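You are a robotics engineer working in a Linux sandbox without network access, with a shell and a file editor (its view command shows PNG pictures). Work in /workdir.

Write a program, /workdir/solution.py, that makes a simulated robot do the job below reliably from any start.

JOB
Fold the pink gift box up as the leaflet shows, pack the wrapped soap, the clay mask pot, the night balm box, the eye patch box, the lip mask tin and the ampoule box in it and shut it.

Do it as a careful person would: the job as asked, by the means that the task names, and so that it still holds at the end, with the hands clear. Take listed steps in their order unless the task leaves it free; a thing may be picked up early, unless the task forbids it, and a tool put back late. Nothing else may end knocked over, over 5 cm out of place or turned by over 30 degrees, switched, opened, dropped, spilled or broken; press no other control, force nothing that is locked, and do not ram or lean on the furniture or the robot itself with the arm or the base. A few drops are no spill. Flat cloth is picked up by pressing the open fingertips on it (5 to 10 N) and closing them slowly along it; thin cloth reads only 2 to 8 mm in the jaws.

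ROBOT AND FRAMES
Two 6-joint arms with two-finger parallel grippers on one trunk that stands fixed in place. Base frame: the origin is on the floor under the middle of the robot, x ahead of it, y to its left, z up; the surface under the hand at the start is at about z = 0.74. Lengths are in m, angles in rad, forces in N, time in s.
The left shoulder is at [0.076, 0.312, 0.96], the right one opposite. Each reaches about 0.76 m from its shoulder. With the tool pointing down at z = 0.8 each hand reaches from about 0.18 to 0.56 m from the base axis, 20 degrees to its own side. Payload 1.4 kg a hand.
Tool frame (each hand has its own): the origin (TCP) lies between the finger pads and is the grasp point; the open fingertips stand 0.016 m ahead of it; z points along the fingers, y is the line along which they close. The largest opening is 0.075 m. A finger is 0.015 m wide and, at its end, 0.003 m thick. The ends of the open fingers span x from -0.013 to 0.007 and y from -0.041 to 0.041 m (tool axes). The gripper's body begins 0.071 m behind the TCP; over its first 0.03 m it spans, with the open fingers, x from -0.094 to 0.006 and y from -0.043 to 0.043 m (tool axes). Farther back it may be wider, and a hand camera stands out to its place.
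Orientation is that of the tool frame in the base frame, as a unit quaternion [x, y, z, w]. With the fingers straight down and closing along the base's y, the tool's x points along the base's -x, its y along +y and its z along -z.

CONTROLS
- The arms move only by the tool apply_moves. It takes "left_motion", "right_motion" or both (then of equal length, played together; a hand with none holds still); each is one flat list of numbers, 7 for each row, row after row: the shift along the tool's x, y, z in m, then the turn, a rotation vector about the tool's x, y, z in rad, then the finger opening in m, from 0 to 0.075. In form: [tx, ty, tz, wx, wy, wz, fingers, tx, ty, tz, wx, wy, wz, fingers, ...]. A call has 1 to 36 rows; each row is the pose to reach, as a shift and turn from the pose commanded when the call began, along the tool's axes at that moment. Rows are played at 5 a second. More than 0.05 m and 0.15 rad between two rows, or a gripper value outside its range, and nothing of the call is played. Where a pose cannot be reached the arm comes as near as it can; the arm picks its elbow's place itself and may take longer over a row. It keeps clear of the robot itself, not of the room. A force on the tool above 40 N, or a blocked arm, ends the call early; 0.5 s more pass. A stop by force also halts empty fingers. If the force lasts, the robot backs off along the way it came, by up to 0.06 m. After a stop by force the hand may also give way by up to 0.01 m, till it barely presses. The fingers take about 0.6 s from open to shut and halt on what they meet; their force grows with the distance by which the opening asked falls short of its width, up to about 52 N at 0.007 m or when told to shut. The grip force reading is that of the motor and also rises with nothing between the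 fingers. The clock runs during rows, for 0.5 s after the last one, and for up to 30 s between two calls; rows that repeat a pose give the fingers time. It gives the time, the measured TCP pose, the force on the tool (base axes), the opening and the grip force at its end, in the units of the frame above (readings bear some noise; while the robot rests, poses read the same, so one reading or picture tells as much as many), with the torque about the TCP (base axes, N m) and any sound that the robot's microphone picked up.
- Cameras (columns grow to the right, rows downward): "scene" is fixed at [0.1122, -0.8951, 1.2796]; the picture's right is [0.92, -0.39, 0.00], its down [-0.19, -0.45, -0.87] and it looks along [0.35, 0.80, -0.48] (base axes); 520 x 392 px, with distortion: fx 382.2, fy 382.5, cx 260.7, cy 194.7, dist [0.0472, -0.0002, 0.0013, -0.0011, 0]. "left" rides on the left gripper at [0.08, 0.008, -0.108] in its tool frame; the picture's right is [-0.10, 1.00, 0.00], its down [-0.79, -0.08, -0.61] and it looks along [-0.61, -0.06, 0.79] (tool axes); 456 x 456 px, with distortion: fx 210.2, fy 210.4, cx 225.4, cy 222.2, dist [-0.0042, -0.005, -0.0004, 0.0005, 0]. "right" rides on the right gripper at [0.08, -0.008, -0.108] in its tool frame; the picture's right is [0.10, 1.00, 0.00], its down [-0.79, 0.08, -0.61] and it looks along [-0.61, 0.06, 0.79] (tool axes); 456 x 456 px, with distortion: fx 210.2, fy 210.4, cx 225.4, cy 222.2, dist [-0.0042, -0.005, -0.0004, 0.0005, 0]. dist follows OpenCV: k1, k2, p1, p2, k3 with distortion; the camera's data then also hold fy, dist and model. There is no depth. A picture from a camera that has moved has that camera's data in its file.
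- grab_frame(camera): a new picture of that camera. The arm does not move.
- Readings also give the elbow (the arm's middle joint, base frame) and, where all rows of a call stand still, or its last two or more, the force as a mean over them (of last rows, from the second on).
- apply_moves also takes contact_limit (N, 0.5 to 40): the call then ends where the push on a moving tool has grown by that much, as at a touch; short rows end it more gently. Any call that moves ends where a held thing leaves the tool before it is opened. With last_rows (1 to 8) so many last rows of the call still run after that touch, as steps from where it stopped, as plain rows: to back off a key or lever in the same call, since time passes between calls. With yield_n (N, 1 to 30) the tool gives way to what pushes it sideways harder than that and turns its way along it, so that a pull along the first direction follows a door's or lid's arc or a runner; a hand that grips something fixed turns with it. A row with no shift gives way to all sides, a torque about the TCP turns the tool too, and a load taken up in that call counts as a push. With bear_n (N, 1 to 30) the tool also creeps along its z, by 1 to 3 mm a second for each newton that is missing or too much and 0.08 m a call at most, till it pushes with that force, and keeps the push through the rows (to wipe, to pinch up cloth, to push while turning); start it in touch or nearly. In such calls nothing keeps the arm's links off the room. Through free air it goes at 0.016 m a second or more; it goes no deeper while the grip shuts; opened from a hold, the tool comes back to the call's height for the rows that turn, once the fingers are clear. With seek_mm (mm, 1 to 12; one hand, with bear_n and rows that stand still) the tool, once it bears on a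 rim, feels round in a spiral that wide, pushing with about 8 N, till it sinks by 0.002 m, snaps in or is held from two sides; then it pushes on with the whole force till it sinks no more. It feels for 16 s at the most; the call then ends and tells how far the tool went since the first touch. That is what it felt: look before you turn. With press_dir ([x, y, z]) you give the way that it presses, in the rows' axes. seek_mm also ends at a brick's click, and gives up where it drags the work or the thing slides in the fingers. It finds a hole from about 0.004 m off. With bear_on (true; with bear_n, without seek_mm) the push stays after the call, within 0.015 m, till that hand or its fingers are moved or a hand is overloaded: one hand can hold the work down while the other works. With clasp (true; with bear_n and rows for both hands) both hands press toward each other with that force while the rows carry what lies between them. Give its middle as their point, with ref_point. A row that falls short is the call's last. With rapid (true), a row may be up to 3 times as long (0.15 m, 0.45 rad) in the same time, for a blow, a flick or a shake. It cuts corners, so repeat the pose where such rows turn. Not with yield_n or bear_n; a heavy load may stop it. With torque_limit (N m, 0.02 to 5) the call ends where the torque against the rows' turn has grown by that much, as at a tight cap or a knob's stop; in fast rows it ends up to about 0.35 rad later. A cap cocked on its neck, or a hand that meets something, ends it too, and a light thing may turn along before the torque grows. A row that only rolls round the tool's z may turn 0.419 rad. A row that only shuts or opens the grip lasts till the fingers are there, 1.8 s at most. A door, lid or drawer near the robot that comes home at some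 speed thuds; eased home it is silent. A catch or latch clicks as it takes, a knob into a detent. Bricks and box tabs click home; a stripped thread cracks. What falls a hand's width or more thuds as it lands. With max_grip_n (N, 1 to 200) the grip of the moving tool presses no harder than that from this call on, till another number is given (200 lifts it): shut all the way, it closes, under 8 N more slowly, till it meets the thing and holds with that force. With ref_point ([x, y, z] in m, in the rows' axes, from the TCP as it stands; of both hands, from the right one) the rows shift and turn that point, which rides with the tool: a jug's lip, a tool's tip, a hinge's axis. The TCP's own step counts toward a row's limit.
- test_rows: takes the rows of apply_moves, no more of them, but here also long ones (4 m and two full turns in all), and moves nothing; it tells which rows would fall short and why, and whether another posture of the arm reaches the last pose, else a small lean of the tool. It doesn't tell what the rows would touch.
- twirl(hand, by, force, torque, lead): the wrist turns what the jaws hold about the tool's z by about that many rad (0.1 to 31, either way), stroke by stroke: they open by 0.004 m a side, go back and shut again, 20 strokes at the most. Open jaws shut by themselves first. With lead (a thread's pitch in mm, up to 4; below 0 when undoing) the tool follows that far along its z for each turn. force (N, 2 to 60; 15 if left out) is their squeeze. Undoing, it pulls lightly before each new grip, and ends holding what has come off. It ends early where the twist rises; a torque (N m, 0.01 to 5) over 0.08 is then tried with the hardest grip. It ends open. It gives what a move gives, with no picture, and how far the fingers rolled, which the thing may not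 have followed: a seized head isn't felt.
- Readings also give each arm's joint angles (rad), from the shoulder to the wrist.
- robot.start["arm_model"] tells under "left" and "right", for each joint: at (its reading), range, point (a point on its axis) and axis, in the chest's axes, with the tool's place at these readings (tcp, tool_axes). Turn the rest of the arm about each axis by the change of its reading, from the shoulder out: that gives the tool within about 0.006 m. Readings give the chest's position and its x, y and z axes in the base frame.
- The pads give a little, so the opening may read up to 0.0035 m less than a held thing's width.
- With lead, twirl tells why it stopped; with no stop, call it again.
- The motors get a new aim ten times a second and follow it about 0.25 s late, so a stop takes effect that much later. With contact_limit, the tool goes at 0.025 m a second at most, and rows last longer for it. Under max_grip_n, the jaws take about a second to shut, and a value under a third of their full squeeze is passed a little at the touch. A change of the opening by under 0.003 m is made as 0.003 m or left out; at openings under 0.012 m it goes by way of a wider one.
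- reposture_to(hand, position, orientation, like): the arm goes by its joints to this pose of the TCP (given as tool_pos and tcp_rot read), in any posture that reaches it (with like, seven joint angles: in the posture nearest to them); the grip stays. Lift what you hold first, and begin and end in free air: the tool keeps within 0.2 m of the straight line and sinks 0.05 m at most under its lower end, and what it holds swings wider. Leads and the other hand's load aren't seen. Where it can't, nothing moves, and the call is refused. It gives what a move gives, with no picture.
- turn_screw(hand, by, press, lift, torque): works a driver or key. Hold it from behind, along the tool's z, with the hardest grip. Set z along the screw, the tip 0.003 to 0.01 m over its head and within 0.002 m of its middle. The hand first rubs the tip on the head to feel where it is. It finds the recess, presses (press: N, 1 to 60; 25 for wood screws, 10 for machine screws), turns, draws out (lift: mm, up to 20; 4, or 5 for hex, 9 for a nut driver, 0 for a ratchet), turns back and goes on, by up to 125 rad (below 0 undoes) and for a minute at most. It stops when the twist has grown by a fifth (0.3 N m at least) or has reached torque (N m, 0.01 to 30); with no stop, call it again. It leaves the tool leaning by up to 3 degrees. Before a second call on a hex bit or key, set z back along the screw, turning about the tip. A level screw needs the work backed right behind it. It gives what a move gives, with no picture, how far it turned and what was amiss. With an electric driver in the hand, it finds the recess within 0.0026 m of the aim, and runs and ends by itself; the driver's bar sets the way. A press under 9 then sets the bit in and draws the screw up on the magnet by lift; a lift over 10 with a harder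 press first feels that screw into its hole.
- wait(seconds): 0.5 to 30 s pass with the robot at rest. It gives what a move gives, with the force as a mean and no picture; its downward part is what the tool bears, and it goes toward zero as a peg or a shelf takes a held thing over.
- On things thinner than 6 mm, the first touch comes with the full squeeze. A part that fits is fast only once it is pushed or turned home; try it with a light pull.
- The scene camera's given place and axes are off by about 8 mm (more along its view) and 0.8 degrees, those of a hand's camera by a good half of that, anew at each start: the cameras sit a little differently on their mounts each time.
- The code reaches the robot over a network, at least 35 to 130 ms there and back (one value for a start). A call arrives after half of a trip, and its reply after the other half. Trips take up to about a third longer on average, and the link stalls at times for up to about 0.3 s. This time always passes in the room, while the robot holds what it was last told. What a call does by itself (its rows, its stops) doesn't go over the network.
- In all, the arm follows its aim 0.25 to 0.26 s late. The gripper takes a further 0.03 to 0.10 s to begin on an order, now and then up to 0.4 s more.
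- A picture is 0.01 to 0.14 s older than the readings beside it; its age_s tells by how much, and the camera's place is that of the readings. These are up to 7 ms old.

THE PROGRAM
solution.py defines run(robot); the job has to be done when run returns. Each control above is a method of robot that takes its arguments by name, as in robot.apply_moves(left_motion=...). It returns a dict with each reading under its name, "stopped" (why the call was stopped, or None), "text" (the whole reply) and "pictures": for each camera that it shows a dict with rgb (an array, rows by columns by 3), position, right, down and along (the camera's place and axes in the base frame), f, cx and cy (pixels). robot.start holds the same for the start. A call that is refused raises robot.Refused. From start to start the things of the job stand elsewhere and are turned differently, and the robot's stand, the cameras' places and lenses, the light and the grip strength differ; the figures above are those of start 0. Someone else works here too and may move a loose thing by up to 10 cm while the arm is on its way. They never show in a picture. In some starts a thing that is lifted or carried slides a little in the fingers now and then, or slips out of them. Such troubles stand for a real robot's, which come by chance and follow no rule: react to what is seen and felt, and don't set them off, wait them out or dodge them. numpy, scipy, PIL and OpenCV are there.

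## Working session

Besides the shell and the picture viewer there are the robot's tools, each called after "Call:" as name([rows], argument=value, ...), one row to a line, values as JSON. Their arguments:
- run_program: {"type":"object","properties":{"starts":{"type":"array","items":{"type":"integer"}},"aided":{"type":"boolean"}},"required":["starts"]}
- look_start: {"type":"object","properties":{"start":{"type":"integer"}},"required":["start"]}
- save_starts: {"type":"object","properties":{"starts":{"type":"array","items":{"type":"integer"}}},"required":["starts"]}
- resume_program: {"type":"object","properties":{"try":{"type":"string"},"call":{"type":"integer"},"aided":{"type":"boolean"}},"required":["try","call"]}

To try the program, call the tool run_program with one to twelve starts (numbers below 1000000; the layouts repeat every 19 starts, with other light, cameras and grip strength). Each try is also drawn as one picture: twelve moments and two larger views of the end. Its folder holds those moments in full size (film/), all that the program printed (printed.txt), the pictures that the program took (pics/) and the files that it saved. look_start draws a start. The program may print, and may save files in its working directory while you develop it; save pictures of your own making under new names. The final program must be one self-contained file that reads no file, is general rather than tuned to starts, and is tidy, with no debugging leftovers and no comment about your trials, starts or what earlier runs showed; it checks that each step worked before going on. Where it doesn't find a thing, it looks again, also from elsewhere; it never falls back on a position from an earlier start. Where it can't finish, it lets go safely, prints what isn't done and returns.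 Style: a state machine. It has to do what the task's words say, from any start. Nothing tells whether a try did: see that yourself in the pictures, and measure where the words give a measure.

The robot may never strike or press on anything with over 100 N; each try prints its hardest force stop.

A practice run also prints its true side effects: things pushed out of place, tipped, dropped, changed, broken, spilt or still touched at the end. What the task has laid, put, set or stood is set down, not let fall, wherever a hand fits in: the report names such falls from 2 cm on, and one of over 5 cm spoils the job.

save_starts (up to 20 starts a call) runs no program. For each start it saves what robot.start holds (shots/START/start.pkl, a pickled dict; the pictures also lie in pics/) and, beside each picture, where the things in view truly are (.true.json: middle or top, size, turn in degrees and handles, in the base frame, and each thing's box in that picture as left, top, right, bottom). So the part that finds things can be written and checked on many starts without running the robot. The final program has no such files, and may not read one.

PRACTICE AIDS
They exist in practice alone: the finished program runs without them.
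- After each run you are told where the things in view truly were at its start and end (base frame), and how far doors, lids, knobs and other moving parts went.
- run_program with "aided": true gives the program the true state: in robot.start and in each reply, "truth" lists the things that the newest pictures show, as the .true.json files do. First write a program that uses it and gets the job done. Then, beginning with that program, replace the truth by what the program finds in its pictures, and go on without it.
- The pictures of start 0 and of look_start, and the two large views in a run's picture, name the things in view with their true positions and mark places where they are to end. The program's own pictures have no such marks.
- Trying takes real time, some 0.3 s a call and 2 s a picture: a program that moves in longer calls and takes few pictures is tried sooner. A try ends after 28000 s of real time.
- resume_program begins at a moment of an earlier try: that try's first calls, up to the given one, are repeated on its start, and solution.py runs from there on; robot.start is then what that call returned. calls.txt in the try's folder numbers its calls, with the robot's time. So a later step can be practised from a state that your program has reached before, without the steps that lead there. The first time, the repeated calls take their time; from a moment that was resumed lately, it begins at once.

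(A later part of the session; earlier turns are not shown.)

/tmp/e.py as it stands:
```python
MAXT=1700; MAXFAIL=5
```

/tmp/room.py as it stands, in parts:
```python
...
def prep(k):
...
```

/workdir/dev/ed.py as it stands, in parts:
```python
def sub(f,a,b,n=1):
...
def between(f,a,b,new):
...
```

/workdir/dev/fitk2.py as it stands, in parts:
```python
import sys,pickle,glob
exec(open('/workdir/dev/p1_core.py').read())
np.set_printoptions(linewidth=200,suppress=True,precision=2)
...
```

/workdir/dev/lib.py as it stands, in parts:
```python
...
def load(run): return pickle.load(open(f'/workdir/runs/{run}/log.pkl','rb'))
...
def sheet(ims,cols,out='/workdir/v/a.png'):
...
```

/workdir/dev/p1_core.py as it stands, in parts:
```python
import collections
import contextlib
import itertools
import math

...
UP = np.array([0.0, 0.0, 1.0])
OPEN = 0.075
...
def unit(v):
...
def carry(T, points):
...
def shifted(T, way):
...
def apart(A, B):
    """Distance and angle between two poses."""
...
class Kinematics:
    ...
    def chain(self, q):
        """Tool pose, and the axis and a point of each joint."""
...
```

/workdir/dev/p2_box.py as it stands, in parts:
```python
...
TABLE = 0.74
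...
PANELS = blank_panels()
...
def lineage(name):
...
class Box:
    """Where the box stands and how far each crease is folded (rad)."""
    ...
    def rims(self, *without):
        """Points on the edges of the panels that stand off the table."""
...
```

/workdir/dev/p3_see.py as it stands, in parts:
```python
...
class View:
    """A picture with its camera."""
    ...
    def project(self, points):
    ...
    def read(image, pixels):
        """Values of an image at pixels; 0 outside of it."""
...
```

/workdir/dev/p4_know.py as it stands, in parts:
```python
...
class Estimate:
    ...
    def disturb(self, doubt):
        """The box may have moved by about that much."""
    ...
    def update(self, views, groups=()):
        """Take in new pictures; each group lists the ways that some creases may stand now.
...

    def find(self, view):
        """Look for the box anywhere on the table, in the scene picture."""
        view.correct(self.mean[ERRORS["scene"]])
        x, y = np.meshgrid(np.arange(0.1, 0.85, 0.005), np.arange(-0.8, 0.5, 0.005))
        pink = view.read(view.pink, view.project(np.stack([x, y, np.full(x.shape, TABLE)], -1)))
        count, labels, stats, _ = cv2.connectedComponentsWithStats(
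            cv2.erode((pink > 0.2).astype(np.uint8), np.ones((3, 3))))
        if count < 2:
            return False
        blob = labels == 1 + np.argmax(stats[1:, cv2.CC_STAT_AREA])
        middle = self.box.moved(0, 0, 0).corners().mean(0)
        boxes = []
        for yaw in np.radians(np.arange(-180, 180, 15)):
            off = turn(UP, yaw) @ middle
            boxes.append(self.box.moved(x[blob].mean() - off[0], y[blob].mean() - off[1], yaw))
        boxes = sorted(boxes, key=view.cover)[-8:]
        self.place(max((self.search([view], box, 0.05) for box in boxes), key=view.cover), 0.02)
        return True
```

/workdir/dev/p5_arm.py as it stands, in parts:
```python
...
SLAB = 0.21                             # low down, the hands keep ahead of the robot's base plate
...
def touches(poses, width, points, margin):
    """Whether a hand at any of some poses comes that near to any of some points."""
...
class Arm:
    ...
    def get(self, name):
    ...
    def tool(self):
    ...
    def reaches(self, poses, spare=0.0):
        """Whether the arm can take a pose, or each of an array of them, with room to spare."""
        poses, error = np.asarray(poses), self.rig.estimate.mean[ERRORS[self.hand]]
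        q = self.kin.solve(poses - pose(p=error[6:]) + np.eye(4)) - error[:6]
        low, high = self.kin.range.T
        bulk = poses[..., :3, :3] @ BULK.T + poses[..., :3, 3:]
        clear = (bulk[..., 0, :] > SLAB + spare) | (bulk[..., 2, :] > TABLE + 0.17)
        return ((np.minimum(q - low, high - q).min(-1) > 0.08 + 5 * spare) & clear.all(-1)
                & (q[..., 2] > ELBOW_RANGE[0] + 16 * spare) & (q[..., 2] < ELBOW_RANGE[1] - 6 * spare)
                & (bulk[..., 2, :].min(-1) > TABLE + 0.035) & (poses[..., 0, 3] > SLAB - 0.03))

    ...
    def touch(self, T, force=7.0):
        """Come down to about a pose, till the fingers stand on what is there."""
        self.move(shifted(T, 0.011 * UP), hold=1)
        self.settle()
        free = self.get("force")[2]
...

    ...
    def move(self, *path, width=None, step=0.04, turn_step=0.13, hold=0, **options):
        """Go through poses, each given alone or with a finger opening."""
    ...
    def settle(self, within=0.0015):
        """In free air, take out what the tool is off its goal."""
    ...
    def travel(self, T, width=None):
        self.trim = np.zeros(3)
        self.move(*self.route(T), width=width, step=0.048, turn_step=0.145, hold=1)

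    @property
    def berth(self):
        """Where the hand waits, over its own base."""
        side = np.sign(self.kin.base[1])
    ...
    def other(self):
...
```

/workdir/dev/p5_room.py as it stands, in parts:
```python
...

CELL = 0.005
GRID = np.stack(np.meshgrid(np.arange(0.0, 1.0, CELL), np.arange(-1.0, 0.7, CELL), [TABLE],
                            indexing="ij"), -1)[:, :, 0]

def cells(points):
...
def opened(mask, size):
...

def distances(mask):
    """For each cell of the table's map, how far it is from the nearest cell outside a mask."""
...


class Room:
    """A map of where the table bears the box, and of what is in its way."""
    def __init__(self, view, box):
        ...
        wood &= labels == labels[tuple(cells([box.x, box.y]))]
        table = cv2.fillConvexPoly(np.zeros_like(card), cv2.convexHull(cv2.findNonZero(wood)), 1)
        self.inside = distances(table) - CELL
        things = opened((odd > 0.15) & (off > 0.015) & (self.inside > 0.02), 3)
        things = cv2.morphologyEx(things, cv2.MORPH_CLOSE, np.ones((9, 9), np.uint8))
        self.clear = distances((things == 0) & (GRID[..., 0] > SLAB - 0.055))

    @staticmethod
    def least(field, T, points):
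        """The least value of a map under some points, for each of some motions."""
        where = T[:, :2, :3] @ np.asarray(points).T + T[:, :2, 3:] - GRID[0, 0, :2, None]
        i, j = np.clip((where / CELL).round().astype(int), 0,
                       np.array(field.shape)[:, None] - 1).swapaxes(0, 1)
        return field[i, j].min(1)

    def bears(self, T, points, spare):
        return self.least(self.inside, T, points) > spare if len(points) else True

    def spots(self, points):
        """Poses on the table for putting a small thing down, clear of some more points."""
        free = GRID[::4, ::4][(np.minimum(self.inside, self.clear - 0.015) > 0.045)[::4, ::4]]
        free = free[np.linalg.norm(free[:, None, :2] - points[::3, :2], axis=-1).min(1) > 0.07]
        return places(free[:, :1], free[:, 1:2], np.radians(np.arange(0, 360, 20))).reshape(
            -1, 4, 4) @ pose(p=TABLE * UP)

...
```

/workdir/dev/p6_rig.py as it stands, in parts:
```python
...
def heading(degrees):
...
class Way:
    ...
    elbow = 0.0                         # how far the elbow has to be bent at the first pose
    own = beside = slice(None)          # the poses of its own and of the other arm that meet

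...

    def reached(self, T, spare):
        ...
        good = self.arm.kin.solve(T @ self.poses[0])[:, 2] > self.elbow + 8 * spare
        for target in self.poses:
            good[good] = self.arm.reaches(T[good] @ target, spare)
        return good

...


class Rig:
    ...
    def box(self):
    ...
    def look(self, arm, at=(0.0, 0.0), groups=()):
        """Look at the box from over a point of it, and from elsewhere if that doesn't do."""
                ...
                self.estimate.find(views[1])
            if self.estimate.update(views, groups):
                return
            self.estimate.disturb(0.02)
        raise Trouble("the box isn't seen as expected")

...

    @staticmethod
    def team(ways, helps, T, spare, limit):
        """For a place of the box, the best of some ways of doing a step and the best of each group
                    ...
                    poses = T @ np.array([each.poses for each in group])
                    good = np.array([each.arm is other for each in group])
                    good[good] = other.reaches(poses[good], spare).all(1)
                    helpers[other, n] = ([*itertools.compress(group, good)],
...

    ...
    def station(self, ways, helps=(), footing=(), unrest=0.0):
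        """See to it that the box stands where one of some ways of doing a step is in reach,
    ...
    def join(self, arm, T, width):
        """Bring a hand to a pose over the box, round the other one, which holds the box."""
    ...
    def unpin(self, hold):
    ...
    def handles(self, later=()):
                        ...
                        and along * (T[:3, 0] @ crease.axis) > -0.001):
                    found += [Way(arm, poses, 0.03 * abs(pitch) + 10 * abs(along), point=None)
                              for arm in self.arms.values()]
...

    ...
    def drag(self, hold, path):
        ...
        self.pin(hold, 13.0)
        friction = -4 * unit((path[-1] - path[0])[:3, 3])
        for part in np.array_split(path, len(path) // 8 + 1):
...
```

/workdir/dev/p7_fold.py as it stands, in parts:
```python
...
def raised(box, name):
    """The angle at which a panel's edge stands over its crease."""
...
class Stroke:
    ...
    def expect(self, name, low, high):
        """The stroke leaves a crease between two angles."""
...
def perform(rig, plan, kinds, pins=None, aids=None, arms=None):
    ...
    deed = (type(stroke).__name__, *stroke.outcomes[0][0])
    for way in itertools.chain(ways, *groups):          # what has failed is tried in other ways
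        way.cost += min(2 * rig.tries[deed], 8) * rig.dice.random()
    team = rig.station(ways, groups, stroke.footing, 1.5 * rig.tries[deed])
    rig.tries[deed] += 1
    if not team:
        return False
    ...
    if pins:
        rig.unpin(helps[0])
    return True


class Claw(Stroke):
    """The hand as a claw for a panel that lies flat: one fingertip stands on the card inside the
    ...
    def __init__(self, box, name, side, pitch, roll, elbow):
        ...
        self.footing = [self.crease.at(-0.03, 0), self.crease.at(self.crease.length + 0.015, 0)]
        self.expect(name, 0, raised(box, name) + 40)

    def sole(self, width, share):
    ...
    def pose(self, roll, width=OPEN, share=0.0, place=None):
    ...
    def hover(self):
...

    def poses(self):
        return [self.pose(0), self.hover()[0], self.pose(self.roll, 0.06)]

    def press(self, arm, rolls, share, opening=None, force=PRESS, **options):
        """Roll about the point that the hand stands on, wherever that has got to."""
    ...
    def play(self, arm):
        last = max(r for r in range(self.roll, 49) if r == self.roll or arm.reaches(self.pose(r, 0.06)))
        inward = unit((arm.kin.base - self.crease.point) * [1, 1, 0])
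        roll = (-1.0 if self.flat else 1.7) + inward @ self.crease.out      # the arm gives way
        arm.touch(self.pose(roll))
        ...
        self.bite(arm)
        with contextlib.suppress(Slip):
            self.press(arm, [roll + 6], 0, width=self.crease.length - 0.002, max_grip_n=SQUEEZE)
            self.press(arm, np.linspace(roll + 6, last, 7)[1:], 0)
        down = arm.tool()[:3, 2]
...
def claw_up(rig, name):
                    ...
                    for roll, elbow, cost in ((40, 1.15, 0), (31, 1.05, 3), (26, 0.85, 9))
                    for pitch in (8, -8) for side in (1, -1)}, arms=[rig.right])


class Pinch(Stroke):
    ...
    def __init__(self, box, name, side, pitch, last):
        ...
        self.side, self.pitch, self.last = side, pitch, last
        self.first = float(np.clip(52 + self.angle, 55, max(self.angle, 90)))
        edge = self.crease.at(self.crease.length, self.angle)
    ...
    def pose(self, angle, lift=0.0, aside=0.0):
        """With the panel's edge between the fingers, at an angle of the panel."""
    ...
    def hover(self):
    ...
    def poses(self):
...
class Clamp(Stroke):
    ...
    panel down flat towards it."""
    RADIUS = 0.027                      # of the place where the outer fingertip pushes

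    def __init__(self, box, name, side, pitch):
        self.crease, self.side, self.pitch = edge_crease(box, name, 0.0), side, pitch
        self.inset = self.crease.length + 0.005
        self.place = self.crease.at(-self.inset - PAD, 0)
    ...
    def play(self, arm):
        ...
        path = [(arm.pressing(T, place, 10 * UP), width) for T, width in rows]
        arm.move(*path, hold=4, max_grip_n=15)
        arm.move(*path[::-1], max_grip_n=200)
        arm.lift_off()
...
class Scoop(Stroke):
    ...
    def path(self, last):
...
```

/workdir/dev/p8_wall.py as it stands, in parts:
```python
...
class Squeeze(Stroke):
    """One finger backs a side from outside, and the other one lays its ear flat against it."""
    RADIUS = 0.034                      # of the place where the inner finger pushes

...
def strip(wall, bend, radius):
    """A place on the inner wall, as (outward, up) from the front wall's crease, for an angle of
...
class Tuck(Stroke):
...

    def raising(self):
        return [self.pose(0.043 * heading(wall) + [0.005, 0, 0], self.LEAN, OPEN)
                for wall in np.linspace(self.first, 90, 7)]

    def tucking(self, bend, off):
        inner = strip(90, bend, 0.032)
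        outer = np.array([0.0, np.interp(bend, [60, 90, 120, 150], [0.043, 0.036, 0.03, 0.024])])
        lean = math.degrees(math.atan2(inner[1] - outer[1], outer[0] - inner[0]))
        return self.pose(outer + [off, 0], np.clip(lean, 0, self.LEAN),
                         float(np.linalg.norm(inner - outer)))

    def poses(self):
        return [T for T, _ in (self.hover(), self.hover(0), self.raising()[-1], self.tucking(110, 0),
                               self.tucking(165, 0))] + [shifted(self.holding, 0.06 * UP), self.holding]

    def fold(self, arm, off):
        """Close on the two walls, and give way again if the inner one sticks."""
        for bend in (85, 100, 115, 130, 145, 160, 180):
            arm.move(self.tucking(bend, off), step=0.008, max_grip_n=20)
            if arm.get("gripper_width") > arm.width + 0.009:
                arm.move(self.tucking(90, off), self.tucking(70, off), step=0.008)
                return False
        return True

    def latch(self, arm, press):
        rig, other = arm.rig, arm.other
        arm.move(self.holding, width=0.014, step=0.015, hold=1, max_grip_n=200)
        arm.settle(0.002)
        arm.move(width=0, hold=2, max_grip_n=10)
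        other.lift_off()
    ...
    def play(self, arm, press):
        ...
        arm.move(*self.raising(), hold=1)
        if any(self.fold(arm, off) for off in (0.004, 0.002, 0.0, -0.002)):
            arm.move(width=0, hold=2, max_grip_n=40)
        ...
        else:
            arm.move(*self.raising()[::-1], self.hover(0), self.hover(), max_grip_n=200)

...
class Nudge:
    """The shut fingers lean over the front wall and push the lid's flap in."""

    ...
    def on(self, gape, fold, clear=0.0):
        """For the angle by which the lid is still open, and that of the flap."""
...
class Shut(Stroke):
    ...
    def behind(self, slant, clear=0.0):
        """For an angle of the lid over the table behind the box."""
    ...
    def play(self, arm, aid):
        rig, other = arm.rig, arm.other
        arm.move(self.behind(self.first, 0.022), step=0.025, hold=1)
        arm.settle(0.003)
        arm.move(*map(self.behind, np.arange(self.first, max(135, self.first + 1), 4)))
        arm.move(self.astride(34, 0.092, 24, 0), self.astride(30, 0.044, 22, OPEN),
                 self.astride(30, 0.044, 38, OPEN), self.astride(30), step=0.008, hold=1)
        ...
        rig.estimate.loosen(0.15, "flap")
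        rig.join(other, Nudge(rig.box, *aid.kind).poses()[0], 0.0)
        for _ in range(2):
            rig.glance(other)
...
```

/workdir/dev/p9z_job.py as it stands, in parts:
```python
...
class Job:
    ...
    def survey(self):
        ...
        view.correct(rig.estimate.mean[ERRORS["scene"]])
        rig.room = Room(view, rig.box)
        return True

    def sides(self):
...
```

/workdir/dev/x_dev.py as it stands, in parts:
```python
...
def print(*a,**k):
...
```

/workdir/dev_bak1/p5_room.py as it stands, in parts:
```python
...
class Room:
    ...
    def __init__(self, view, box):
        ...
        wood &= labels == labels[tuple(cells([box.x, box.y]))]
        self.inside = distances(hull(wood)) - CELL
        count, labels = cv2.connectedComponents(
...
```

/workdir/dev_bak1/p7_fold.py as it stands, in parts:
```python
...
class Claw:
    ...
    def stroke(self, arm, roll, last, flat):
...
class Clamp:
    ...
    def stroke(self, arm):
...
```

```bash
cd /workdir; cat dev/ed.py; cat dev/y.sh; cat > /tmp/ed1.py <<'E'
exec(open('/workdir/dev/ed.py').read())
# room
sub('p5_room.py','''        self.clear = distances((things == 0) & (GRID[..., 0] > SLAB - 0.055))

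    @staticmethod
    def least(field, T, points):
        """The least value of a map under some points, for each of some motions."""
        where = T[:, :2, :3] @ np.asarray(points).T + T[:, :2, 3:] - GRID[0, 0, :2, None]
        i, j = np.clip((where / CELL).round().astype(int), 0,
                       np.array(field.shape)[:, None] - 1).swapaxes(0, 1)
        return field[i, j].min(1)
''','''        self.clear = distances((things == 0) & (GRID[..., 0] > SLAB - 0.055))
        paper = np.linalg.norm(tint - np.median(tint[ring], 0) - PAPER, axis=-1) < 0.13
        self.leaflet = distances(opened(closed(paper & (dark < 0.5) & (self.inside > 0), 9), 15) == 0)

    @staticmethod
    def at(field, points):
        """The value of a map under each of some points."""
        where = np.clip(cells(points), 0, np.array(field.shape) - 1)
        return field[where[..., 0], where[..., 1]]

    def least(self, field, T, points):
        """The least value of a map under some points, for each of some motions."""
        where = T[:, :2, :3] @ np.asarray(points).T + T[:, :2, 3:]
        return self.at(field, where.swapaxes(1, 2)).min(1)

    def spares(self, points):
        """Whether the middles of a hand's parts keep clear of the leaflet, which leans back."""
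        return self.at(self.leaflet, points) + 0.3 * np.minimum(points[..., 2] - TABLE, 0.1) > 0.06
''')
sub('p5_room.py','''        things = cv2.morphologyEx(things, cv2.MORPH_CLOSE, np.ones((9, 9), np.uint8))
        self.clear = distances((things == 0) &''','''        self.clear = distances((closed(things, 9) == 0) &''')
sub('p5_room.py','''def distances(mask):''','''def closed(mask, size):
    return cv2.morphologyEx(mask.astype(np.uint8), cv2.MORPH_CLOSE, np.ones((size, size), np.uint8))


def distances(mask):''')
sub('p5_room.py','''CELL = 0.005
''','''CELL = 0.005
PAPER = np.array([-0.08, 0.22])         # tint of the leaflet against that of the table
''')
sub('p5_arm.py','''        clear = (bulk[..., 0, :] > SLAB + spare) | (bulk[..., 2, :] > TABLE + 0.17)
''','''        clear = (bulk[..., 0, :] > SLAB + spare) | (bulk[..., 2, :] > TABLE + 0.17)
        if self.rig.room:
            clear &= self.rig.room.spares(bulk.swapaxes(-1, -2))
''')
sub('p5_arm.py','''        self.move(shifted(T, 0.011 * UP), hold=1)
        self.settle()''','''        self.move(shifted(T, 0.011 * UP), step=0.022, hold=1)
        self.settle()''')
sub('p5_arm.py','''step=0.048, turn_step=0.145, hold=1)
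''','''step=0.048, turn_step=0.145, hold=1)
        for _ in range(2):
            if apart(self.tool(), T)[0] > 0.015:
                self.move(hold=3)
''')
# rig
sub('p6_rig.py','''    own = beside = slice(None) ''','''    point = None                        # where it presses the box on the table
    own = beside = slice(None) ''')
sub('p6_rig.py','''        for target in self.poses:
            good[good]''','''        if self.point is not None:
            good &= self.arm.rig.room.bears(T, [self.point], 0.02 + self.width / 2)
        for target in self.poses:
            good[good]''')
sub('p6_rig.py',''' 10 * abs(along), point=None)''',''' 10 * abs(along))''')
sub('p6_rig.py','''    @staticmethod
    def team(ways, helps, T, spare, limit):''','''    def team(self, ways, helps, T, spare, limit):''')
sub('p6_rig.py','''                    good = np.array([each.arm is other for each in group])
''','''                    good = (np.array([each.arm is other for each in group])
                            & (self.room.at(self.room.inside, poses[:, 0, :3, 3]) > 0.025 + spare))
''')
sub('p6_rig.py','''friction = -4 * unit((path[-1] - path[0])[:3, 3])''','''way = carry(path[-1], point) - carry(path[0], point)
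        friction = -4 * way / (np.linalg.norm(way) + 0.01)''')
sub('p7_fold.py','''    for way in itertools.chain(ways, *groups):          # what has failed is tried in other ways
        way.cost += min(2 * rig.tries[deed], 8) * rig.dice.random()
    team = rig.station(ways, groups, stroke.footing, 1.5 * rig.tries[deed])
    rig.tries[deed] += 1
''','''    unrest = max(rig.tries[deed] - 1, 0)
    for way in itertools.chain(ways, *groups):          # what keeps failing is tried in other ways
        way.cost += min(2 * unrest, 8) * rig.dice.random()
    team = rig.station(ways, groups, stroke.footing, 1.5 * unrest)
    rig.tries[deed] += 2                                # a stroke that breaks off counts double
''')
sub('p7_fold.py','''        rig.unpin(helps[0])
    return True''','''        rig.unpin(helps[0])
    rig.tries[deed] -= 1
    return True''')
# claw clearance
sub('p7_fold.py','''        self.expect(name, 0, raised(box, name) + 40)
''','''        self.rims = box.rims(*[panel for panel in PANELS if {name, panel} <= {*lineage(panel)}
                               or panel in lineage(name)])
        self.expect(name, 0, raised(box, name) + 40)
''')
sub('p7_fold.py','''    def press(self, arm, rolls''','''    def fits(self, roll):
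        """Whether the hand keeps clear of the other panels."""
        return not touches([self.pose(0), self.pose(roll, 0.06)], 0.07, self.rims, 0.005)

    def press(self, arm, rolls''')
sub('p7_fold.py','''        last = max(r for r in range(self.roll, 49) if r == self.roll or arm.reaches(self.pose(r, 0.06)))
''','''        last = max(r for r in range(self.roll, 49)
                   if r == self.roll or self.fits(r) and arm.reaches(self.pose(r, 0.06)))
''')
sub('p7_fold.py','''                    for pitch in (8, -8) for side in (1, -1)}, arms=[rig.right])''','''                    for pitch in (8, -8) for side in (1, -1)
                    if Claw(rig.model, name, side, pitch, roll, elbow).fits(roll) or roll < 30},
                   arms=[rig.right])''')
sub('p7_fold.py','max(self.angle, 90)))','max(self.angle, 80)))')
sub('p7_fold.py','RADIUS = 0.027  ','RADIUS = 0.03   ')
sub('p7_fold.py','self.inset = self.crease.length + 0.005','self.inset = self.crease.length + 0.007')
sub('p7_fold.py','''        arm.move(*path, hold=4, max_grip_n=15)
        arm.move(*path[::-1], max_grip_n=200)''','''        with contextlib.suppress(Slip):
            arm.move(*path, hold=4, max_grip_n=200)
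        arm.move(*path[::-1])''')
# tuck
between('p8_wall.py','    def raising(self):','    def poses(self):\n        return [T for T, _ in (self.hover(), self.hover(0)','''    def raising(self):
        return [self.pose(0.043 * heading(self.first + t * (90 - self.first)) + [0.005 * (1 - t), 0, 0],
                          self.LEAN + 7 * t, OPEN) for t in np.linspace(0, 1, 7)]

    def poised(self, off):
        """With the front wall upright, and the inner fingertip over the inner wall."""
        return self.pose((off, 0.043), self.LEAN + 7, 0.046)

    def tucking(self, bend, off):
        inner = strip(90, bend, 0.032)
        outer = np.array([0.0, np.interp(bend, [60, 90, 120, 150], [0.043, 0.036, 0.03, 0.024])])
        lean = math.degrees(math.atan2(inner[1] - outer[1], 1e-6 + outer[0] - inner[0]))
        return self.pose(outer + [off, 0], np.clip(lean, 0, self.LEAN),
                         float(np.linalg.norm(inner - outer)))

''')
between('p8_wall.py','    def fold(self, arm, off):','    def latch(','''    def fold(self, arm, off):
        """Close on the two walls, and give way again if the inner one sticks."""
        arm.move(self.poised(off), step=0.004, hold=1, max_grip_n=200)
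        arm.settle(0.002)
        arm.move(self.tucking(80, off), step=0.005, hold=1)
        arm.settle(0.002)
        for bend in (100, 115, 130, 145, 160, 180):
            arm.move(self.tucking(bend, off), step=0.005, hold=1, max_grip_n=20)
            if arm.get("gripper_width") > arm.width + 0.009:
                arm.move(self.tucking(110, off), self.tucking(80, off), step=0.008, max_grip_n=200)
                return False
        return True

''')
sub('p8_wall.py','for off in (0.004, 0.002, 0.0, -0.002))','for off in (0.001, 0.0, -0.002, 0.003))')
sub('p8_wall.py','''            arm.move(*self.raising()[::-1], self.hover(0), self.hover(), max_grip_n=200)''','''            arm.move(self.poised(0), *self.raising()[::-1], self.hover(0), self.hover())''')
# shut: the other hand backs the box
sub('p8_wall.py','''    def poses(self):
        return [self.on(30, 48, 0.04), self.at(0.061, 0.06), self.at(0.12, 0.1)]''','''    def poses(self):
        return [self.at(0.078, 0.035), self.at(0.12, 0.1), self.on(30, 48, 0.04), self.at(0.061, 0.06)]''')
sub('p8_wall.py','''    """The shut fingers lean over the front wall and push the lid's flap in."""''','''    """The shut fingers lean over the front wall. They back the box, and then push the flap in."""''')
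sub('p8_wall.py','''        arm.move(self.behind(self.first, 0.022), step=0.025, hold=1)
        arm.settle(0.003)
        arm.move(*map(self.behind, np.arange(self.first, max(135, self.first + 1), 4)))
''','''        backing, away = Nudge(rig.box, *aid.kind).poses()[:2]
        rig.join(other, away, 0.0)
        other.move(shifted(backing, -0.012 * self.crease.out), step=0.02, hold=1)
        other.settle(0.002)
        other.move(backing, step=0.006)
        arm.move(self.behind(self.first, 0.022), step=0.025, hold=1)
        arm.settle(0.003)
        slants = np.arange(self.first, max(135, self.first + 1), 4)
        arm.move(*map(self.behind, slants[:max(1, (slants < 122).sum())]))
        other.move(away, step=0.02)
        arm.move(*map(self.behind, slants[slants >= 122]))
''')
sub('p8_wall.py','''        rig.join(other, Nudge(rig.box, *aid.kind).poses()[0], 0.0)
''','''        other.move(Nudge(rig.box, *aid.kind).on(30, 48, 0.04), step=0.025, hold=1)
''')
sub('p9z_job.py','''        rig.room = Room(view, rig.box)
''','''        rig.room = Room(view, rig.box)
        rig.look(rig.left, (0.0, 0.12))
''')
sub('p6_rig.py','''            if self.estimate.update(views, groups):
                return
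''','''            if self.estimate.update_widely(views, groups):
                return
''')
sub('p4_know.py','''    def find(self, view):''','''    def update_widely(self, views, groups=()):
        """As update; where the pictures agree only so-so, it also tries that the box has moved
        farther than was expected."""
        wide = copy.deepcopy(self)
        seen = self.update(views, groups)
        if self.agreement < 0.45:
            wide.disturb(0.02)
            if wide.update(views, groups) and wide.agreement > self.agreement + 0.02:
                self.mean, self.cov, self.agreement, seen = wide.mean, wide.cov, wide.agreement, True
        return seen

    def find(self, view):''')
sub('p1_core.py','import contextlib\n','import contextlib\nimport copy\n')
E
python3 /tmp/ed1.py && python3 - <<'E'
exec(open('/workdir/dev/lib.py').read())
PREP=pickle.load(open('/tmp/prep.pkl','rb')); ims=[]
for k in range(19):
    pic,T,b=PREP[k]; v=View(pic); v.pose=T; box=Box(*b); r=Room(v,box)
    im=np.stack([v.read(v.rgb[...,c].astype(np.float32),v.project(GRID)) for c in (2,1,0)],-1); im=(255*(np.clip(im,0,255)/255)**0.6).astype(np.uint8)
    im[(r.leaflet>0)&(r.leaflet<0.009)]=(0,0,255); im[(r.clear>0)&(r.clear<0.007)&(r.leaflet>0.009)]=(255,0,0); im[abs(r.inside)<0.004]=(0,255,0)
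    ims.append(im[::-1,::-1][:170,20:300])
sheet(ims,5)
E
```

```text
def sub(f,a,b,n=1):
    f='/workdir/dev/'+f; s=open(f).read(); assert s.count(a)>=1,(f,a[:60]); assert n==0 or s.count(a)==n,(f,a[:60],s.count(a)); open(f,'w').write(s.replace(a,b))
def between(f,a,b,new):
    f='/workdir/dev/'+f; s=open(f).read(); assert s.count(a)==1,(f,a,s.count(a)); i=s.index(a); j=s.index(b,i+1) if b else len(s); open(f,'w').write(s[:i]+new+s[j:])
#!/bin/bash
# usage: y.sh < experiment  (all tidy parts + harness + main(rig))
cd /workdir; cat dev/p[1-9]*_*.py dev/x_dev.py - > solution.py; python3 -m py_compile solution.py
```

View /workdir/v/a.png

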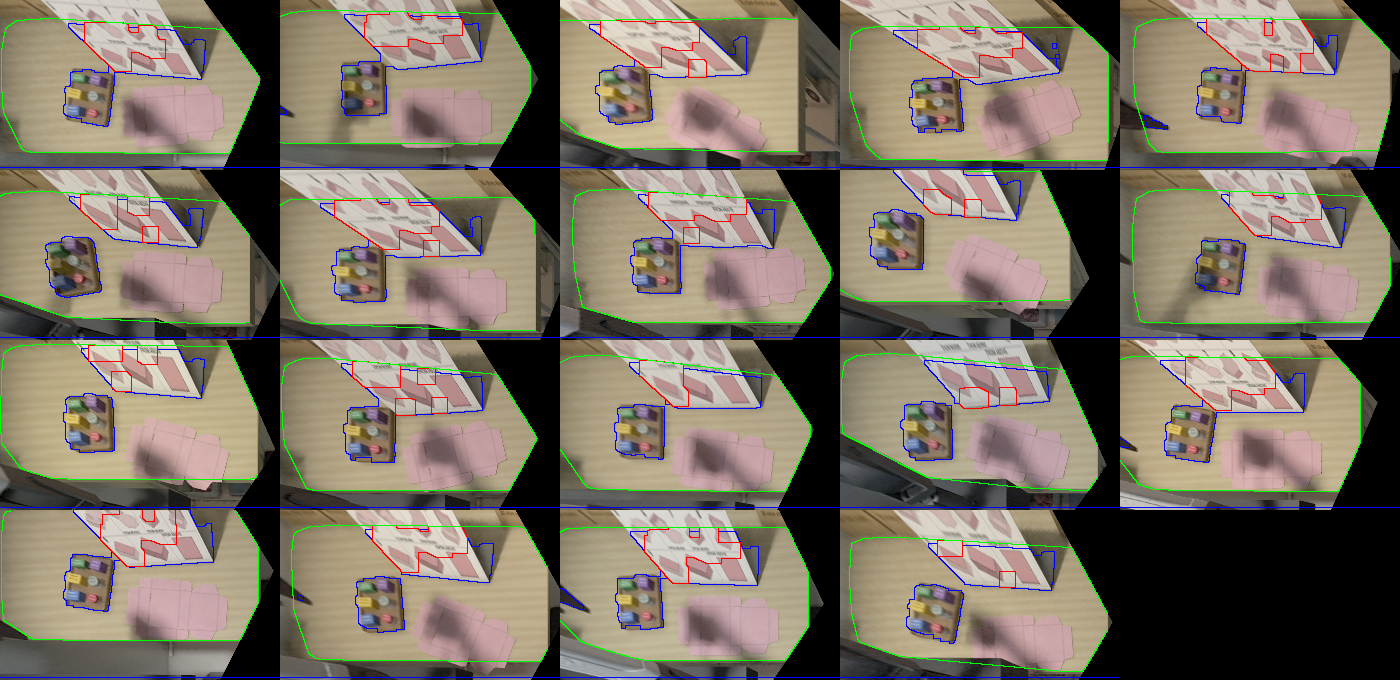

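```bash
cd /workdir; cat > /tmp/ed1.py <<'E'
exec(open('/workdir/dev/ed.py').read())
between('p5_room.py','        paper = np.linalg.norm','    @staticmethod\n    def at(','''        paper = np.linalg.norm(tint - np.median(tint[ring], 0) - PAPER, axis=-1) < 0.13
        paper = hull(largest(closed(opened(paper & (dark < 0.5) & (self.inside > 0), 2), 3)))
        foot = np.where(paper, GRID[..., 0], np.inf).min(0)
        self.leaflet = distances(~paper | (foot > foot.min() + 0.07))

''')
sub('p5_room.py','''        table = cv2.fillConvexPoly(np.zeros_like(card), cv2.convexHull(cv2.findNonZero(wood)), 1)
        self.inside = distances(table) - CELL''','''        self.inside = distances(hull(wood)) - CELL''')
sub('p5_room.py','''def distances(mask):''','''def largest(mask):
    """The largest connected part of a mask."""
    count, labels, stats, _ = cv2.connectedComponentsWithStats(mask.astype(np.uint8))
    return labels == (1 + np.argmax(stats[1:, cv2.CC_STAT_AREA]) if count > 1 else -1)


def hull(mask):
    filled = np.zeros(mask.shape, np.uint8)
    if mask.any():
        cv2.fillConvexPoly(filled, cv2.convexHull(cv2.findNonZero(mask.astype(np.uint8))), 1)
    return filled > 0


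def distances(mask):''')
sub('p4_know.py','''        count, labels, stats, _ = cv2.connectedComponentsWithStats(
            cv2.erode((pink > 0.2).astype(np.uint8), np.ones((3, 3))))
        if count < 2:
            return False
        blob = labels == 1 + np.argmax(stats[1:, cv2.CC_STAT_AREA])
''','''        blob = largest(cv2.erode((pink > 0.2).astype(np.uint8), np.ones((3, 3))))
        if not blob.any():
            return False
''')
E
python3 /tmp/ed1.py && python3 - <<'E'
exec(open('/workdir/dev/lib.py').read())
PREP=pickle.load(open('/tmp/prep.pkl','rb')); ims=[]
for k in range(19):
    pic,T,b=PREP[k]; v=View(pic); v.pose=T; box=Box(*b); r=Room(v,box)
    im=np.stack([v.read(v.rgb[...,c].astype(np.float32),v.project(GRID)) for c in (2,1,0)],-1); im=(255*(np.clip(im,0,255)/255)**0.6).astype(np.uint8)
    im[(r.leaflet>0)&(r.leaflet<0.009)]=(0,0,255)
    ims.append(im[::-1,::-1][:130,70:270])
sheet(ims,7)
E
(python3 /tmp/dry.py "range(0,19,2)" > /tmp/d0.txt & python3 /tmp/dry.py "range(1,19,2)" > /tmp/d1.txt; wait); cat /tmp/d0.txt /tmp/d1.txt | sort -n | cut -c1-330
```

```text
0 42,-21,4 Cl0 Scr1/43 >39,-21,4 Cl0 Scr3/30 | For4/47 For4/25 For1/42 Sqr0/35 For1/37 Sqr0/33 | Cl7 Scl1/35 >39,-12,-10 Lil4/35 >41,-12,-1 Tul3/32 | Cl0 >35,-25,27 Pi3 Cl1 >35,-21,13 Cl0 >29,-21,4 Pi0 Cl0 Cl1 Pi0 | >38,-12,4 Ho1/27 | Sh2/56 | 7s
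1 41,-15,0 >47,-15,0 Cl3 Scr1/43 >38,-19,14 Cl0 Scr4/33 | >44,-19,14 For3/30 >44,-24,28 For3/33 For1/65 Sqr0/63 >41,-24,0 For1/46 Sqr0/36 | Cl7 Scl3/36 >38,-15,-13 Lil5/38 >42,-15,5 Tul3/35 | Cl1 Pi5 Cl1 Cl3 >45,-15,-36 Pi0 Cl0 >45,-15,-22 Cl1 Pi0 | >43,-11,-22 Ho3/34 | Sh2/55 | 9s
2 38,-12,-28 >44,-17,-1 Cl0 Scr1/43 >38,-17,-1 Cl1 Scr3/38 | For4/37 >32,-8,-1 Fol1/39 >41,-8,13 For1/43 Sqr0/32 >38,-8,-1 For1/38 Sqr0/42 | >38,-12,-1 Cl7 Scl1/35 Lil6/42 >41,-12,-1 Tul3/31 | Cl0 >32,-17,27 Pi3 Cl0 Cl0 >30,-20,-1 Pi0 Cl0 Cl1 Pi0 | >33,-11,13 Ho1/34 | Sh2/56 | 7s
3 39,-29,19 Cl0 Scr2/37 Cl0 Scr3/31 | >42,-24,6 For3/25 >39,-29,6 For3/25 For2/48 Sqr1/42 For2/52 Sqr0/80 | Cl7 >39,-24,19 Scl1/40 >36,-20,-8 Lil7/42 >42,-20,-22 Tul7/36 | >45,-15,-8 Cl0 Pi8 Cl0 Cl0 >30,-29,6 Pi3 Cl0 Cl1 Pi0 | >33,-15,-8 Ho3/31 | >36,-15,-8 Sh0/55 | 7s
4 37,-28,-15 >43,-28,-15 Cl0 Scr2/35 >40,-28,-15 Cl1 Scr3/44 | >43,-32,13 For3/30 For3/31 For2/66 Sqr1/60 >40,-28,13 For2/59 Sqr0/48 | Cl7 >37,-23,13 Scl1/35 >34,-19,13 Lil5/42 >43,-19,-1 Tul5/33 | Cl3 >34,-23,26 Pi3 Cl1 >34,-19,13 Cl0 >32,-21,7 Pi3 Cl0 Cl1 Pi0 | Ho1/14 | Sh2/56 | 7s
5 44,-20,-4 Cl0 Scr1/43 >38,-24,-4 Cl0 Scr3/33 | For4/19 For4/33 >38,-24,5 For1/47 Sqr0/40 For1/31 Sqr0/31 | Cl7 Scl2/33 >38,-11,-9 Lil4/33 >41,-11,-9 Tul3/24 | >44,-11,-9 Cl0 >50,-6,-22 >50,-4,-28 Pi0 Cl0 Cl0 >50,-4,-42 Pi0 Cl0 Cl1 Pi3 | Ho4/40 | >41,-4,-15 Sh0/55 | 7s
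6 36,-22,1 >39,-40,15 Cl0 Scr4/48 Cl0 >33,-36,1 Scr1/32 | >42,-31,15 For3/30 >39,-31,15 For3/31 For2/66 Sqr1/54 >36,-27,15 For2/36 Sqr0/53 | Cl7 Scl1/40 >33,-13,1 Lil5/42 >39,-10,-17 Tul4/36 | >42,-10,-4 Cl0 >33,-28,24 Pi3 Cl0 >33,-28,-4 Cl0 >31,-22,-4 Pi0 Cl0 >34,-22,-4 Cl1 Pi0 | >37,-13,10 Ho1/36 | Sh2/56 | 7s
7 45,-31,5 >42,-31,5 Cl0 Scr1/41 >39,-31,5 Cl0 Scr3/28 | For3/30 For3/25 For2/48 Sqr1/42 For2/52 Sqr1/79 | Cl7 >36,-22,18 Scl1/35 >33,-18,32 Lil6/43 >42,-18,5 Tul4/35 | Cl3 >33,-22,32 Pi3 Cl1 >33,-18,18 Cl0 >31,-18,0 Pi0 Cl0 Cl1 Pi0 | >33,-12,9 Ho1/31 | Sh2/56 | 6s
8 49,-12,-22 >52,-21,-9 Cl3 Scr2/39 >40,-30,5 Cl0 Scr3/30 | For3/30 For3/16 For2/48 Sqr1/44 For2/52 Sqr1/78 | Cl7 >40,-21,19 Scl1/35 >40,-12,33 Lil5/30 >42,-12,23 Tul3/29 | Cl4 >39,-21,37 Pi6 Cl2 >39,-21,10 Cl0 >48,-17,-45 Pi0 Cl0 >54,-17,-32 Cl1 Pi0 | >48,-8,-45 Ho4/33 | >42,1,-18 Sh0/55 | 8s
9 40,-28,-6 Cl0 Scr3/35 Cl1 Scr3/36 | >40,-28,8 For3/30 For3/25 For2/49 Sqr0/40 For2/52 Sqr0/80 | Cl7 >34,-23,8 Scl1/35 >34,-17,17 Lil5/42 >40,-17,-11 Tul4/26 | >46,-13,-11 Cl0 Pi8 Cl0 Cl3 >49,-17,-52 Pi0 Cl0 >49,-17,-38 Cl1 Pi0 | >37,-13,-25 Ho3/34 | >37,-13,-11 Sh0/55 | 7s
10 44,-23,-14 >47,-36,27 Cl1 Scr2/48 >44,-32,27 Cl0 Scr3/26 | For4/53 For3/33 For2/65 Sqr1/43 >35,-27,13 For2/37 Sqr2/51 | >38,-27,13 Cl7 Scl2/39 >35,-18,13 Lil5/42 >44,-18,-1 Tul5/33 | >35,-23,41 Cl1 Pi3 Cl1 >35,-14,27 Cl0 >47,-14,-42 Pi0 Cl0 >50,-14,-28 Cl1 Pi0 | >44,-9,-14 Ho3/31 | Sh2/55 | 7s
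11 41,-21,13 >44,-21,-1 Cl0 Scr1/43 >38,-21,-1 Cl0 Scr3/32 | For4/47 For4/25 For1/44 Sqr0/35 For1/33 Sqr0/37 | Cl7 Scl2/33 >35,-17,-1 Lil6/42 >44,-17,-1 Tul4/32 | Cl3 Pi5 Cl1 Cl3 >47,-17,-42 Pi0 Cl0 >47,-17,-28 Cl1 Pi0 | >44,-12,-1 Ho3/29 | Sh2/56 | 8s
12 40,-15,-7 >43,-20,-7 Cl0 Scr1/27 >37,-20,-7 Cl0 Scr2/37 | For4/21 >31,-11,7 Fol1/42 >37,-15,21 For1/42 Sqr0/40 For2/32 Sqr0/53 | Cl7 Scl1/35 Lil5/36 >43,-15,7 Tul4/33 | Cl3 Pi8 Cl1 >40,-15,7 Cl0 >43,-11,-34 Pi0 Cl0 >43,-11,-20 Cl1 Pi0 | Ho3/35 | Sh2/55 | 9s
13 45,-23,-14 Cl0 Scr2/58 >39,-23,-14 Cl1 Scr2/42 | >42,-23,13 For3/30 For3/28 For1/47 Sqr0/40 For2/55 Sqr0/34 | Cl7 Scl3/36 >33,-19,13 Lil5/42 >42,-14,-1 Tul4/32 | Cl0 Pi5 Cl0 Cl0 >42,-10,-28 Pi0 Cl0 Cl1 Pi3 | Ho3/31 | >39,-10,-14 Sh0/55 | 7s
14 40,-10,1 >43,-19,1 Cl0 Scr1/43 >37,-23,1 Cl0 Scr3/30 | >43,-23,15 For3/30 For3/29 For1/47 Sqr0/40 >40,-23,1 For1/41 Sqr0/35 | Cl7 Scl3/36 >34,-19,15 Lil5/41 >40,-10,-13 Tul4/36 | >46,-10,-13 Cl0 Pi5 Cl0 Cl1 >40,-5,-27 Pi0 Cl0 >40,-5,-13 Cl1 Pi0 | Ho3/30 | Sh0/55 | 8s
15 50,-22,-5 >50,-40,-32 Cl3 >47,-31,-18 Scr3/39 >41,-31,9 Cl0 Scr4/43 | For3/30 For3/19 For2/48 Sqr1/37 For2/53 Sqr1/81 | Cl7 >41,-22,23 Scl1/40 >41,-13,23 Lil5/31 >41,-12,23 Tul2/30 | Cl4 Pi8 Cl2 >41,-12,-5 Cl0 >47,-12,-46 Pi0 Cl0 >56,-12,-32 Cl1 Pi0 | >44,-7,-18 Ho3/34 | Sh2/55 | 10s
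16 39,-26,-21 >42,-31,-21 Cl0 Scr2/32 >39,-31,-21 Cl0 Scr3/40 | >42,-26,6 For3/29 For4/43 For2/48 Sqr1/48 For2/39 Sqr0/76 | Cl7 >36,-22,-8 Scl2/33 >36,-19,11 Lil5/39 >42,-19,-3 Tul5/32 | Cl1 >33,-23,25 Pi3 Cl0 >33,-19,11 Cl0 Pi3 Cl0 Cl1 Pi0 | Ho1/15 | Sh3/54 | 8s
17 42,-18,0 Cl0 Scr1/43 >39,-18,0 Cl1 Scr3/35 | For4/43 >33,-12,9 Fol1/42 >36,-12,23 For1/37 Sqr0/38 For2/32 Sqr0/45 | >36,-17,9 Cl7 Scl1/35 Lil6/42 >42,-17,-5 Tul4/30 | Cl0 >33,-21,37 Pi3 Cl1 >33,-17,23 Cl0 Pi6 Cl0 Cl1 Pi3 | Ho2/21 | Sh4/56 | 7s
18 32,-25,4 >41,-25,4 Cl0 Scr2/40 Cl1 >38,-21,-10 Scr2/41 | For4/19 >41,-25,4 For4/40 For2/47 Sqr0/40 For1/41 Sqr0/32 | Cl7 Scl3/36 >35,-16,17 Lil5/41 >41,-16,-10 Tul4/25 | >44,-16,-10 Cl0 >32,-16,31 Pi3 Cl0 >32,-12,31 Cl0 >30,-18,4 Pi0 Cl0 Cl1 Pi0 | >36,-13,4 Ho1/28 | Sh2/56 | 8s
```

View /workdir/v/a.png

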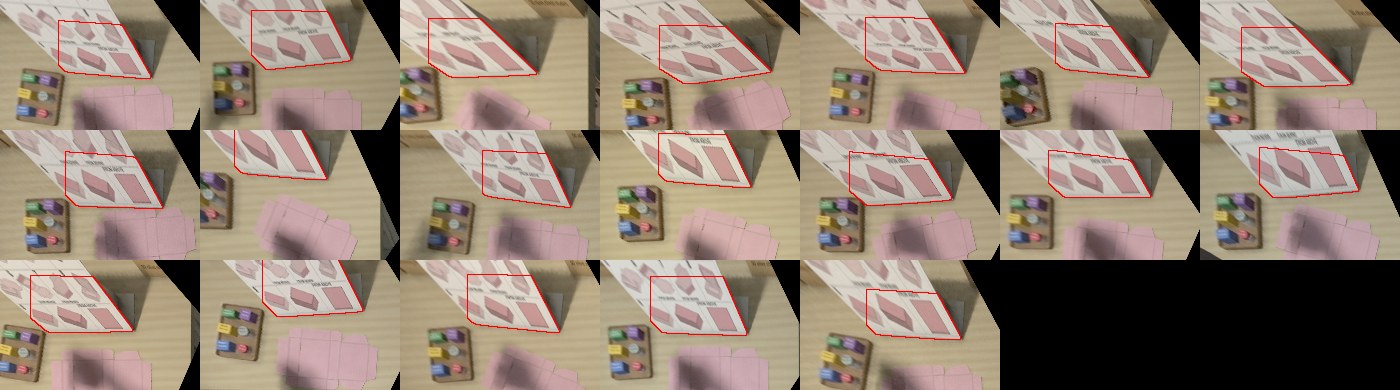

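```bash
cd /workdir; sed -n 1,175p dev/p3_see.py
```

```text
# ---------------------------------------------------------------- pictures

PINK = 0.13                             # card is pinker than this, the table and greys are not
PINK_STEP = 0.55                        # from the table to the card
CORNER_SPLITS = np.cumsum([len(panel.corners) for panel in PANELS.values()])[:-1]


class View:
    """A picture with its camera."""

    def __init__(self, picture, camera="scene"):
        self.camera, self.gain = camera, np.eye(6)      # how the estimated errors move the camera
        R = np.column_stack([picture["right"], picture["down"], picture["along"]])
        self.pose = pose(Rotation.from_matrix(R).as_matrix(), picture["position"])
        self.given = self.pose
        self.pivot = self.pose[:3, 3]       # the point about which the pose is in doubt
        self.focal = np.array([picture["f"], picture.get("fy", picture["f"])])
        self.centre = np.array([picture["cx"], picture["cy"]])
        self.dist = np.array(picture.get("dist", np.zeros(5)), float)
        self.rgb = np.asarray(picture["rgb"])[..., :3]
        logs = np.log(cv2.GaussianBlur(self.rgb.astype(np.float32), (0, 0), 0.7) + 4)
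        self.light = logs.mean(2)
        self.tint = logs[..., ::2] - logs[..., 1:2]         # red and blue against green
        self.pink = self.tint.sum(2)
        self.free = np.ones(self.light.shape, np.float32)   # 0 where the robot is in the way
        self.votes = None

    def hide(self, points, margin):
        """Leave out the part of the picture that a convex body covers."""
        points = points[(points - self.pose[:3, 3]) @ self.pose[:3, 2] > 0]
        if len(points):
            hull = cv2.convexHull(self.project(points).round().astype(np.int32))
            cv2.fillConvexPoly(self.free, hull, 0)
            cv2.polylines(self.free, [hull], True, 0, 2 * margin)

    def project(self, points):
        local = (np.asarray(points, float) - self.pose[:3, 3]) @ self.pose[:3, :3]
        depth = np.maximum(local[..., 2], 0.01)
        x, y = local[..., 0] / depth, local[..., 1] / depth
        k1, k2, p1, p2, _ = self.dist
        r2 = np.minimum(x * x + y * y, 2.5)
        grow = 1 + k1 * r2 + k2 * r2 * r2
        bent = np.stack([x * grow + 2 * p1 * x * y + p2 * (r2 + 2 * x * x),
                         y * grow + 2 * p2 * x * y + p1 * (r2 + 2 * y * y)], -1)
        return bent * self.focal + self.centre

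    def rays(self, pixels):
        (fx, fy), (cx, cy) = self.focal, self.centre
        flat = cv2.undistortPoints(np.asarray(pixels, float).reshape(-1, 1, 2),
                                   np.array([[fx, 0, cx], [0, fy, cy], [0, 0, 1]]), self.dist)
        return np.c_[flat[:, 0], np.ones(len(flat))] @ self.pose[:3, :3].T

    def slope(self, points, normals):
        """How far each point moves along a picture direction for a step along x, y, z."""
        local = (points - self.pose[:3, 3]) @ self.pose[:3, :3]
        across = normals * self.focal / local[:, 2:]
        along = -(across * local[:, :2]).sum(1) / local[:, 2]
        return np.c_[across, along] @ self.pose[:3, :3].T

    def cover(self, box):
        """How well the box covers what is pink, and leaves the table bare."""
        if self.votes is None:
            votes = np.interp(self.pink, [-0.15, -0.07, 0.14, 0.24], [-1, -0.3, -0.3, 1])
            self.votes = (votes * self.free)[::2, ::2].astype(np.float32)
        mask = np.zeros(self.votes.shape, np.uint8)
        corners = (self.project(box.corners()) * 4).round().astype(np.int32)
        for polygon in np.split(corners, CORNER_SPLITS):
            cv2.fillConvexPoly(mask, polygon, 1, shift=3)
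        return float(self.votes[mask > 0].sum())

    def correct(self, twist):
        self.pose = twisted(self.given, twist, self.pivot)

    @staticmethod
    def read(image, pixels):
        """Values of an image at pixels; 0 outside of it."""
        where = np.asarray(pixels, np.float32)
        flat = where.reshape(-1, 2)
        flat = np.vstack([flat, np.zeros((-len(flat) % 1024 or 1024, 2), np.float32)])
        values = cv2.remap(image, flat.reshape(-1, 1024, 2), None, cv2.INTER_LINEAR)
        values = values.reshape(-1, *image.shape[2:])[:where.size // 2]
        return values.reshape(where.shape[:-1] + image.shape[2:])

    def across(self, image, pixels, normals, offsets):
        """Profiles of an image across edges, smoothed along them."""
        lines = pixels[:, None] + offsets[None, :, None] * normals[:, None]
        beside = normals[:, None, ::-1] * [1, -1]
        return sum(self.read(image, lines + k * beside) for k in (-1.5, 0, 1.5)) / 3


def spaced(a, b, spacing=0.006):
    count = int(np.linalg.norm(b - a) / spacing)
    return [a + (b - a) * (i + 1) / (count + 1) for i in range(count)]


def blank_marks():
    """Points round each panel, and points on the creases and slits, which show as lines while
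    the card is flat there. For each: its panel, the panel across the line or -1, its place in
    the flat blank and its outward direction."""
    names, marks = list(PANELS), []
    for k, (name, panel) in enumerate(PANELS.items()):
        for a, b, n in zip(panel.corners, np.roll(panel.corners, -1, 0), panel.normals):
            marks += [(k, -1, p, n) for p in spaced(a, b)]
            if name not in ("floor", "top", "inner") and n @ panel.out < -0.99:
                marks += [(k, names.index(panel.parent), p, n) for p in spaced(a, b)]
            elif "ear" in name and n[0] * a[0] < -0.09:
                marks += [(k, names.index(name.split()[1]), p + 0.00075 * n, n)
                          for p in spaced(a, b, 0.004)]
    return [np.array(column) for column in zip(*marks)]


MARKS = blank_marks()


class Edges:
    """The box's edges and lines as a camera should see them."""

    def __init__(self, view, box):
        frames = box.frames()
        owner, other, flat, outward = MARKS
        placed = np.array(list(frames.values()))
        T, line = placed[owner], other >= 0
        points = np.einsum("nij,nj->ni", T[:, :3, :3], flat) + T[:, :3, 3]
        outward, faces = np.einsum("nij,nj->ni", T[:, :3, :3], outward), T[:, :3, 2]
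        pixels = view.project(points)
        along = view.project(points + 0.001 * np.cross(faces, outward)) - pixels
        normals = along[:, ::-1] * [1, -1] / (np.linalg.norm(along, axis=1)[:, None] + 1e-9)
        slope = view.slope(points, normals)
        sign = np.where((slope * outward).sum(1) < 0, -1, 1)[:, None]
        normals, slope = normals * sign, slope * sign
        side = np.where(line[:, None], view.pose[:3, 3] - points, slope)
        points = points + 0.5 * CARD * faces * np.sign((side * faces).sum(1))[:, None]
        seen = ((view.read(view.free, pixels) > 0.99) & (np.linalg.norm(along, axis=1) > 0.08)
                & ((points - view.pose[:3, 3]) @ view.pose[:3, 2] > 0.03)
                & (~line | (np.abs(T - placed[other]).max((1, 2)) < 0.08)))
        owner, other, line = owner[seen], other[seen], line[seen]
        points, pixels, normals = points[seen], pixels[seen], normals[seen]
        inner, outer, beyond = (
            first_hit(frames, view.pose[:3, 3], view.rays(pixels + k * normals))
            if len(pixels) else owner for k in (-1.5, 1.5, 5.0))
        level = (outer >= 0) & (np.abs((placed[outer, :3, 2] * placed[owner, :3, 2]).sum(1)) > 0.95)
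        keep = np.where(line, beyond == other,
                        (inner == owner) & ~level & ((outer < 0) == (beyond < 0)))
        self.owner, self.points, self.normals = owner[keep], points[keep], normals[keep]
        self.line, self.outline = line[keep], (~line & (outer < 0))[keep]
        self.view, self.frames, self.pixels = view, frames, view.project(self.points)

    def strengths(self, reach):
        """How much the picture looks like each edge, at offsets up to reach pixels."""
        view = self.view
        offsets = np.arange(-reach - 4, reach + 4.1, 0.5)
        pink, light, free = (view.across(image, self.pixels, self.normals, offsets)
                             for image in (view.pink, view.light, view.free))
        count = len(offsets) - 16

        def near(values, first, last):
            return sum(values[:, 8 + k:8 + k + count] for k in range(first, last + 1)) / (
                last - first + 1)
        inside, outside = near(pink, -6, -2), near(pink, 2, 6)
        outline = (near(pink, -4, -1) - near(pink, 1, 4)) / PINK_STEP
        outline *= (inside > PINK) & (outside < PINK)
        step = [near(v, -3, -1) - near(v, 1, 3) - (near(v, -6, -4) - near(v, -3, -1)
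                + near(v, 1, 3) - near(v, 4, 6)) * 2 / 3 for v in (light, pink)]
        fold = np.minimum(np.hypot(step[0] / 0.2, step[1] / 0.4), 1.2)
        line = np.tanh((near(light, -8, -5) + near(light, 5, 8) - 2 * near(light, -2, 2)) / 0.12)
        on_card = np.minimum(inside, outside) > PINK
        strength = np.where(self.outline[:, None], outline,
                            np.where(self.line[:, None], line, fold) * on_card)
        return offsets[8:-8], strength * (near(free, -8, 8) > 0.99)

    def match(self, reach):
        """For each edge the offset at which the picture shows it, and how surely."""
        offsets, strength = self.strengths(reach)
```

```bash
cd /workdir; python3 - <<'E'
exec(open('/workdir/dev/lib.py').read())
ims=[]
for k in (0,2,8):
    L=load(f'070_start{k}')
    ns=[n for n in L if 'left' in L[n]['pics'] and n>0][:3]; print(k,ns,[ 'tray' in L[n] for n in ns])
    ims.append(L[ns[-2] if k else ns[1]]['pics']['left']['rgb'][...,::-1].copy())
L=load('065_start5'); ns=[n for n in L if 'left' in L[n]['pics']]; print(ns)
for n in ns[-6:][::2]: ims.append(L[n]['pics']['left']['rgb'][...,::-1].copy())
sheet(ims,3)
E
```

```text
0 [5, 7] [True, True]
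2 [5, 7] [True, True]
8 [5, 7, 57] [True, True, False]
[0, 722, 725, 739, 741, 753, 755, 769, 771, 783, 785, 799, 801, 813, 815]
```

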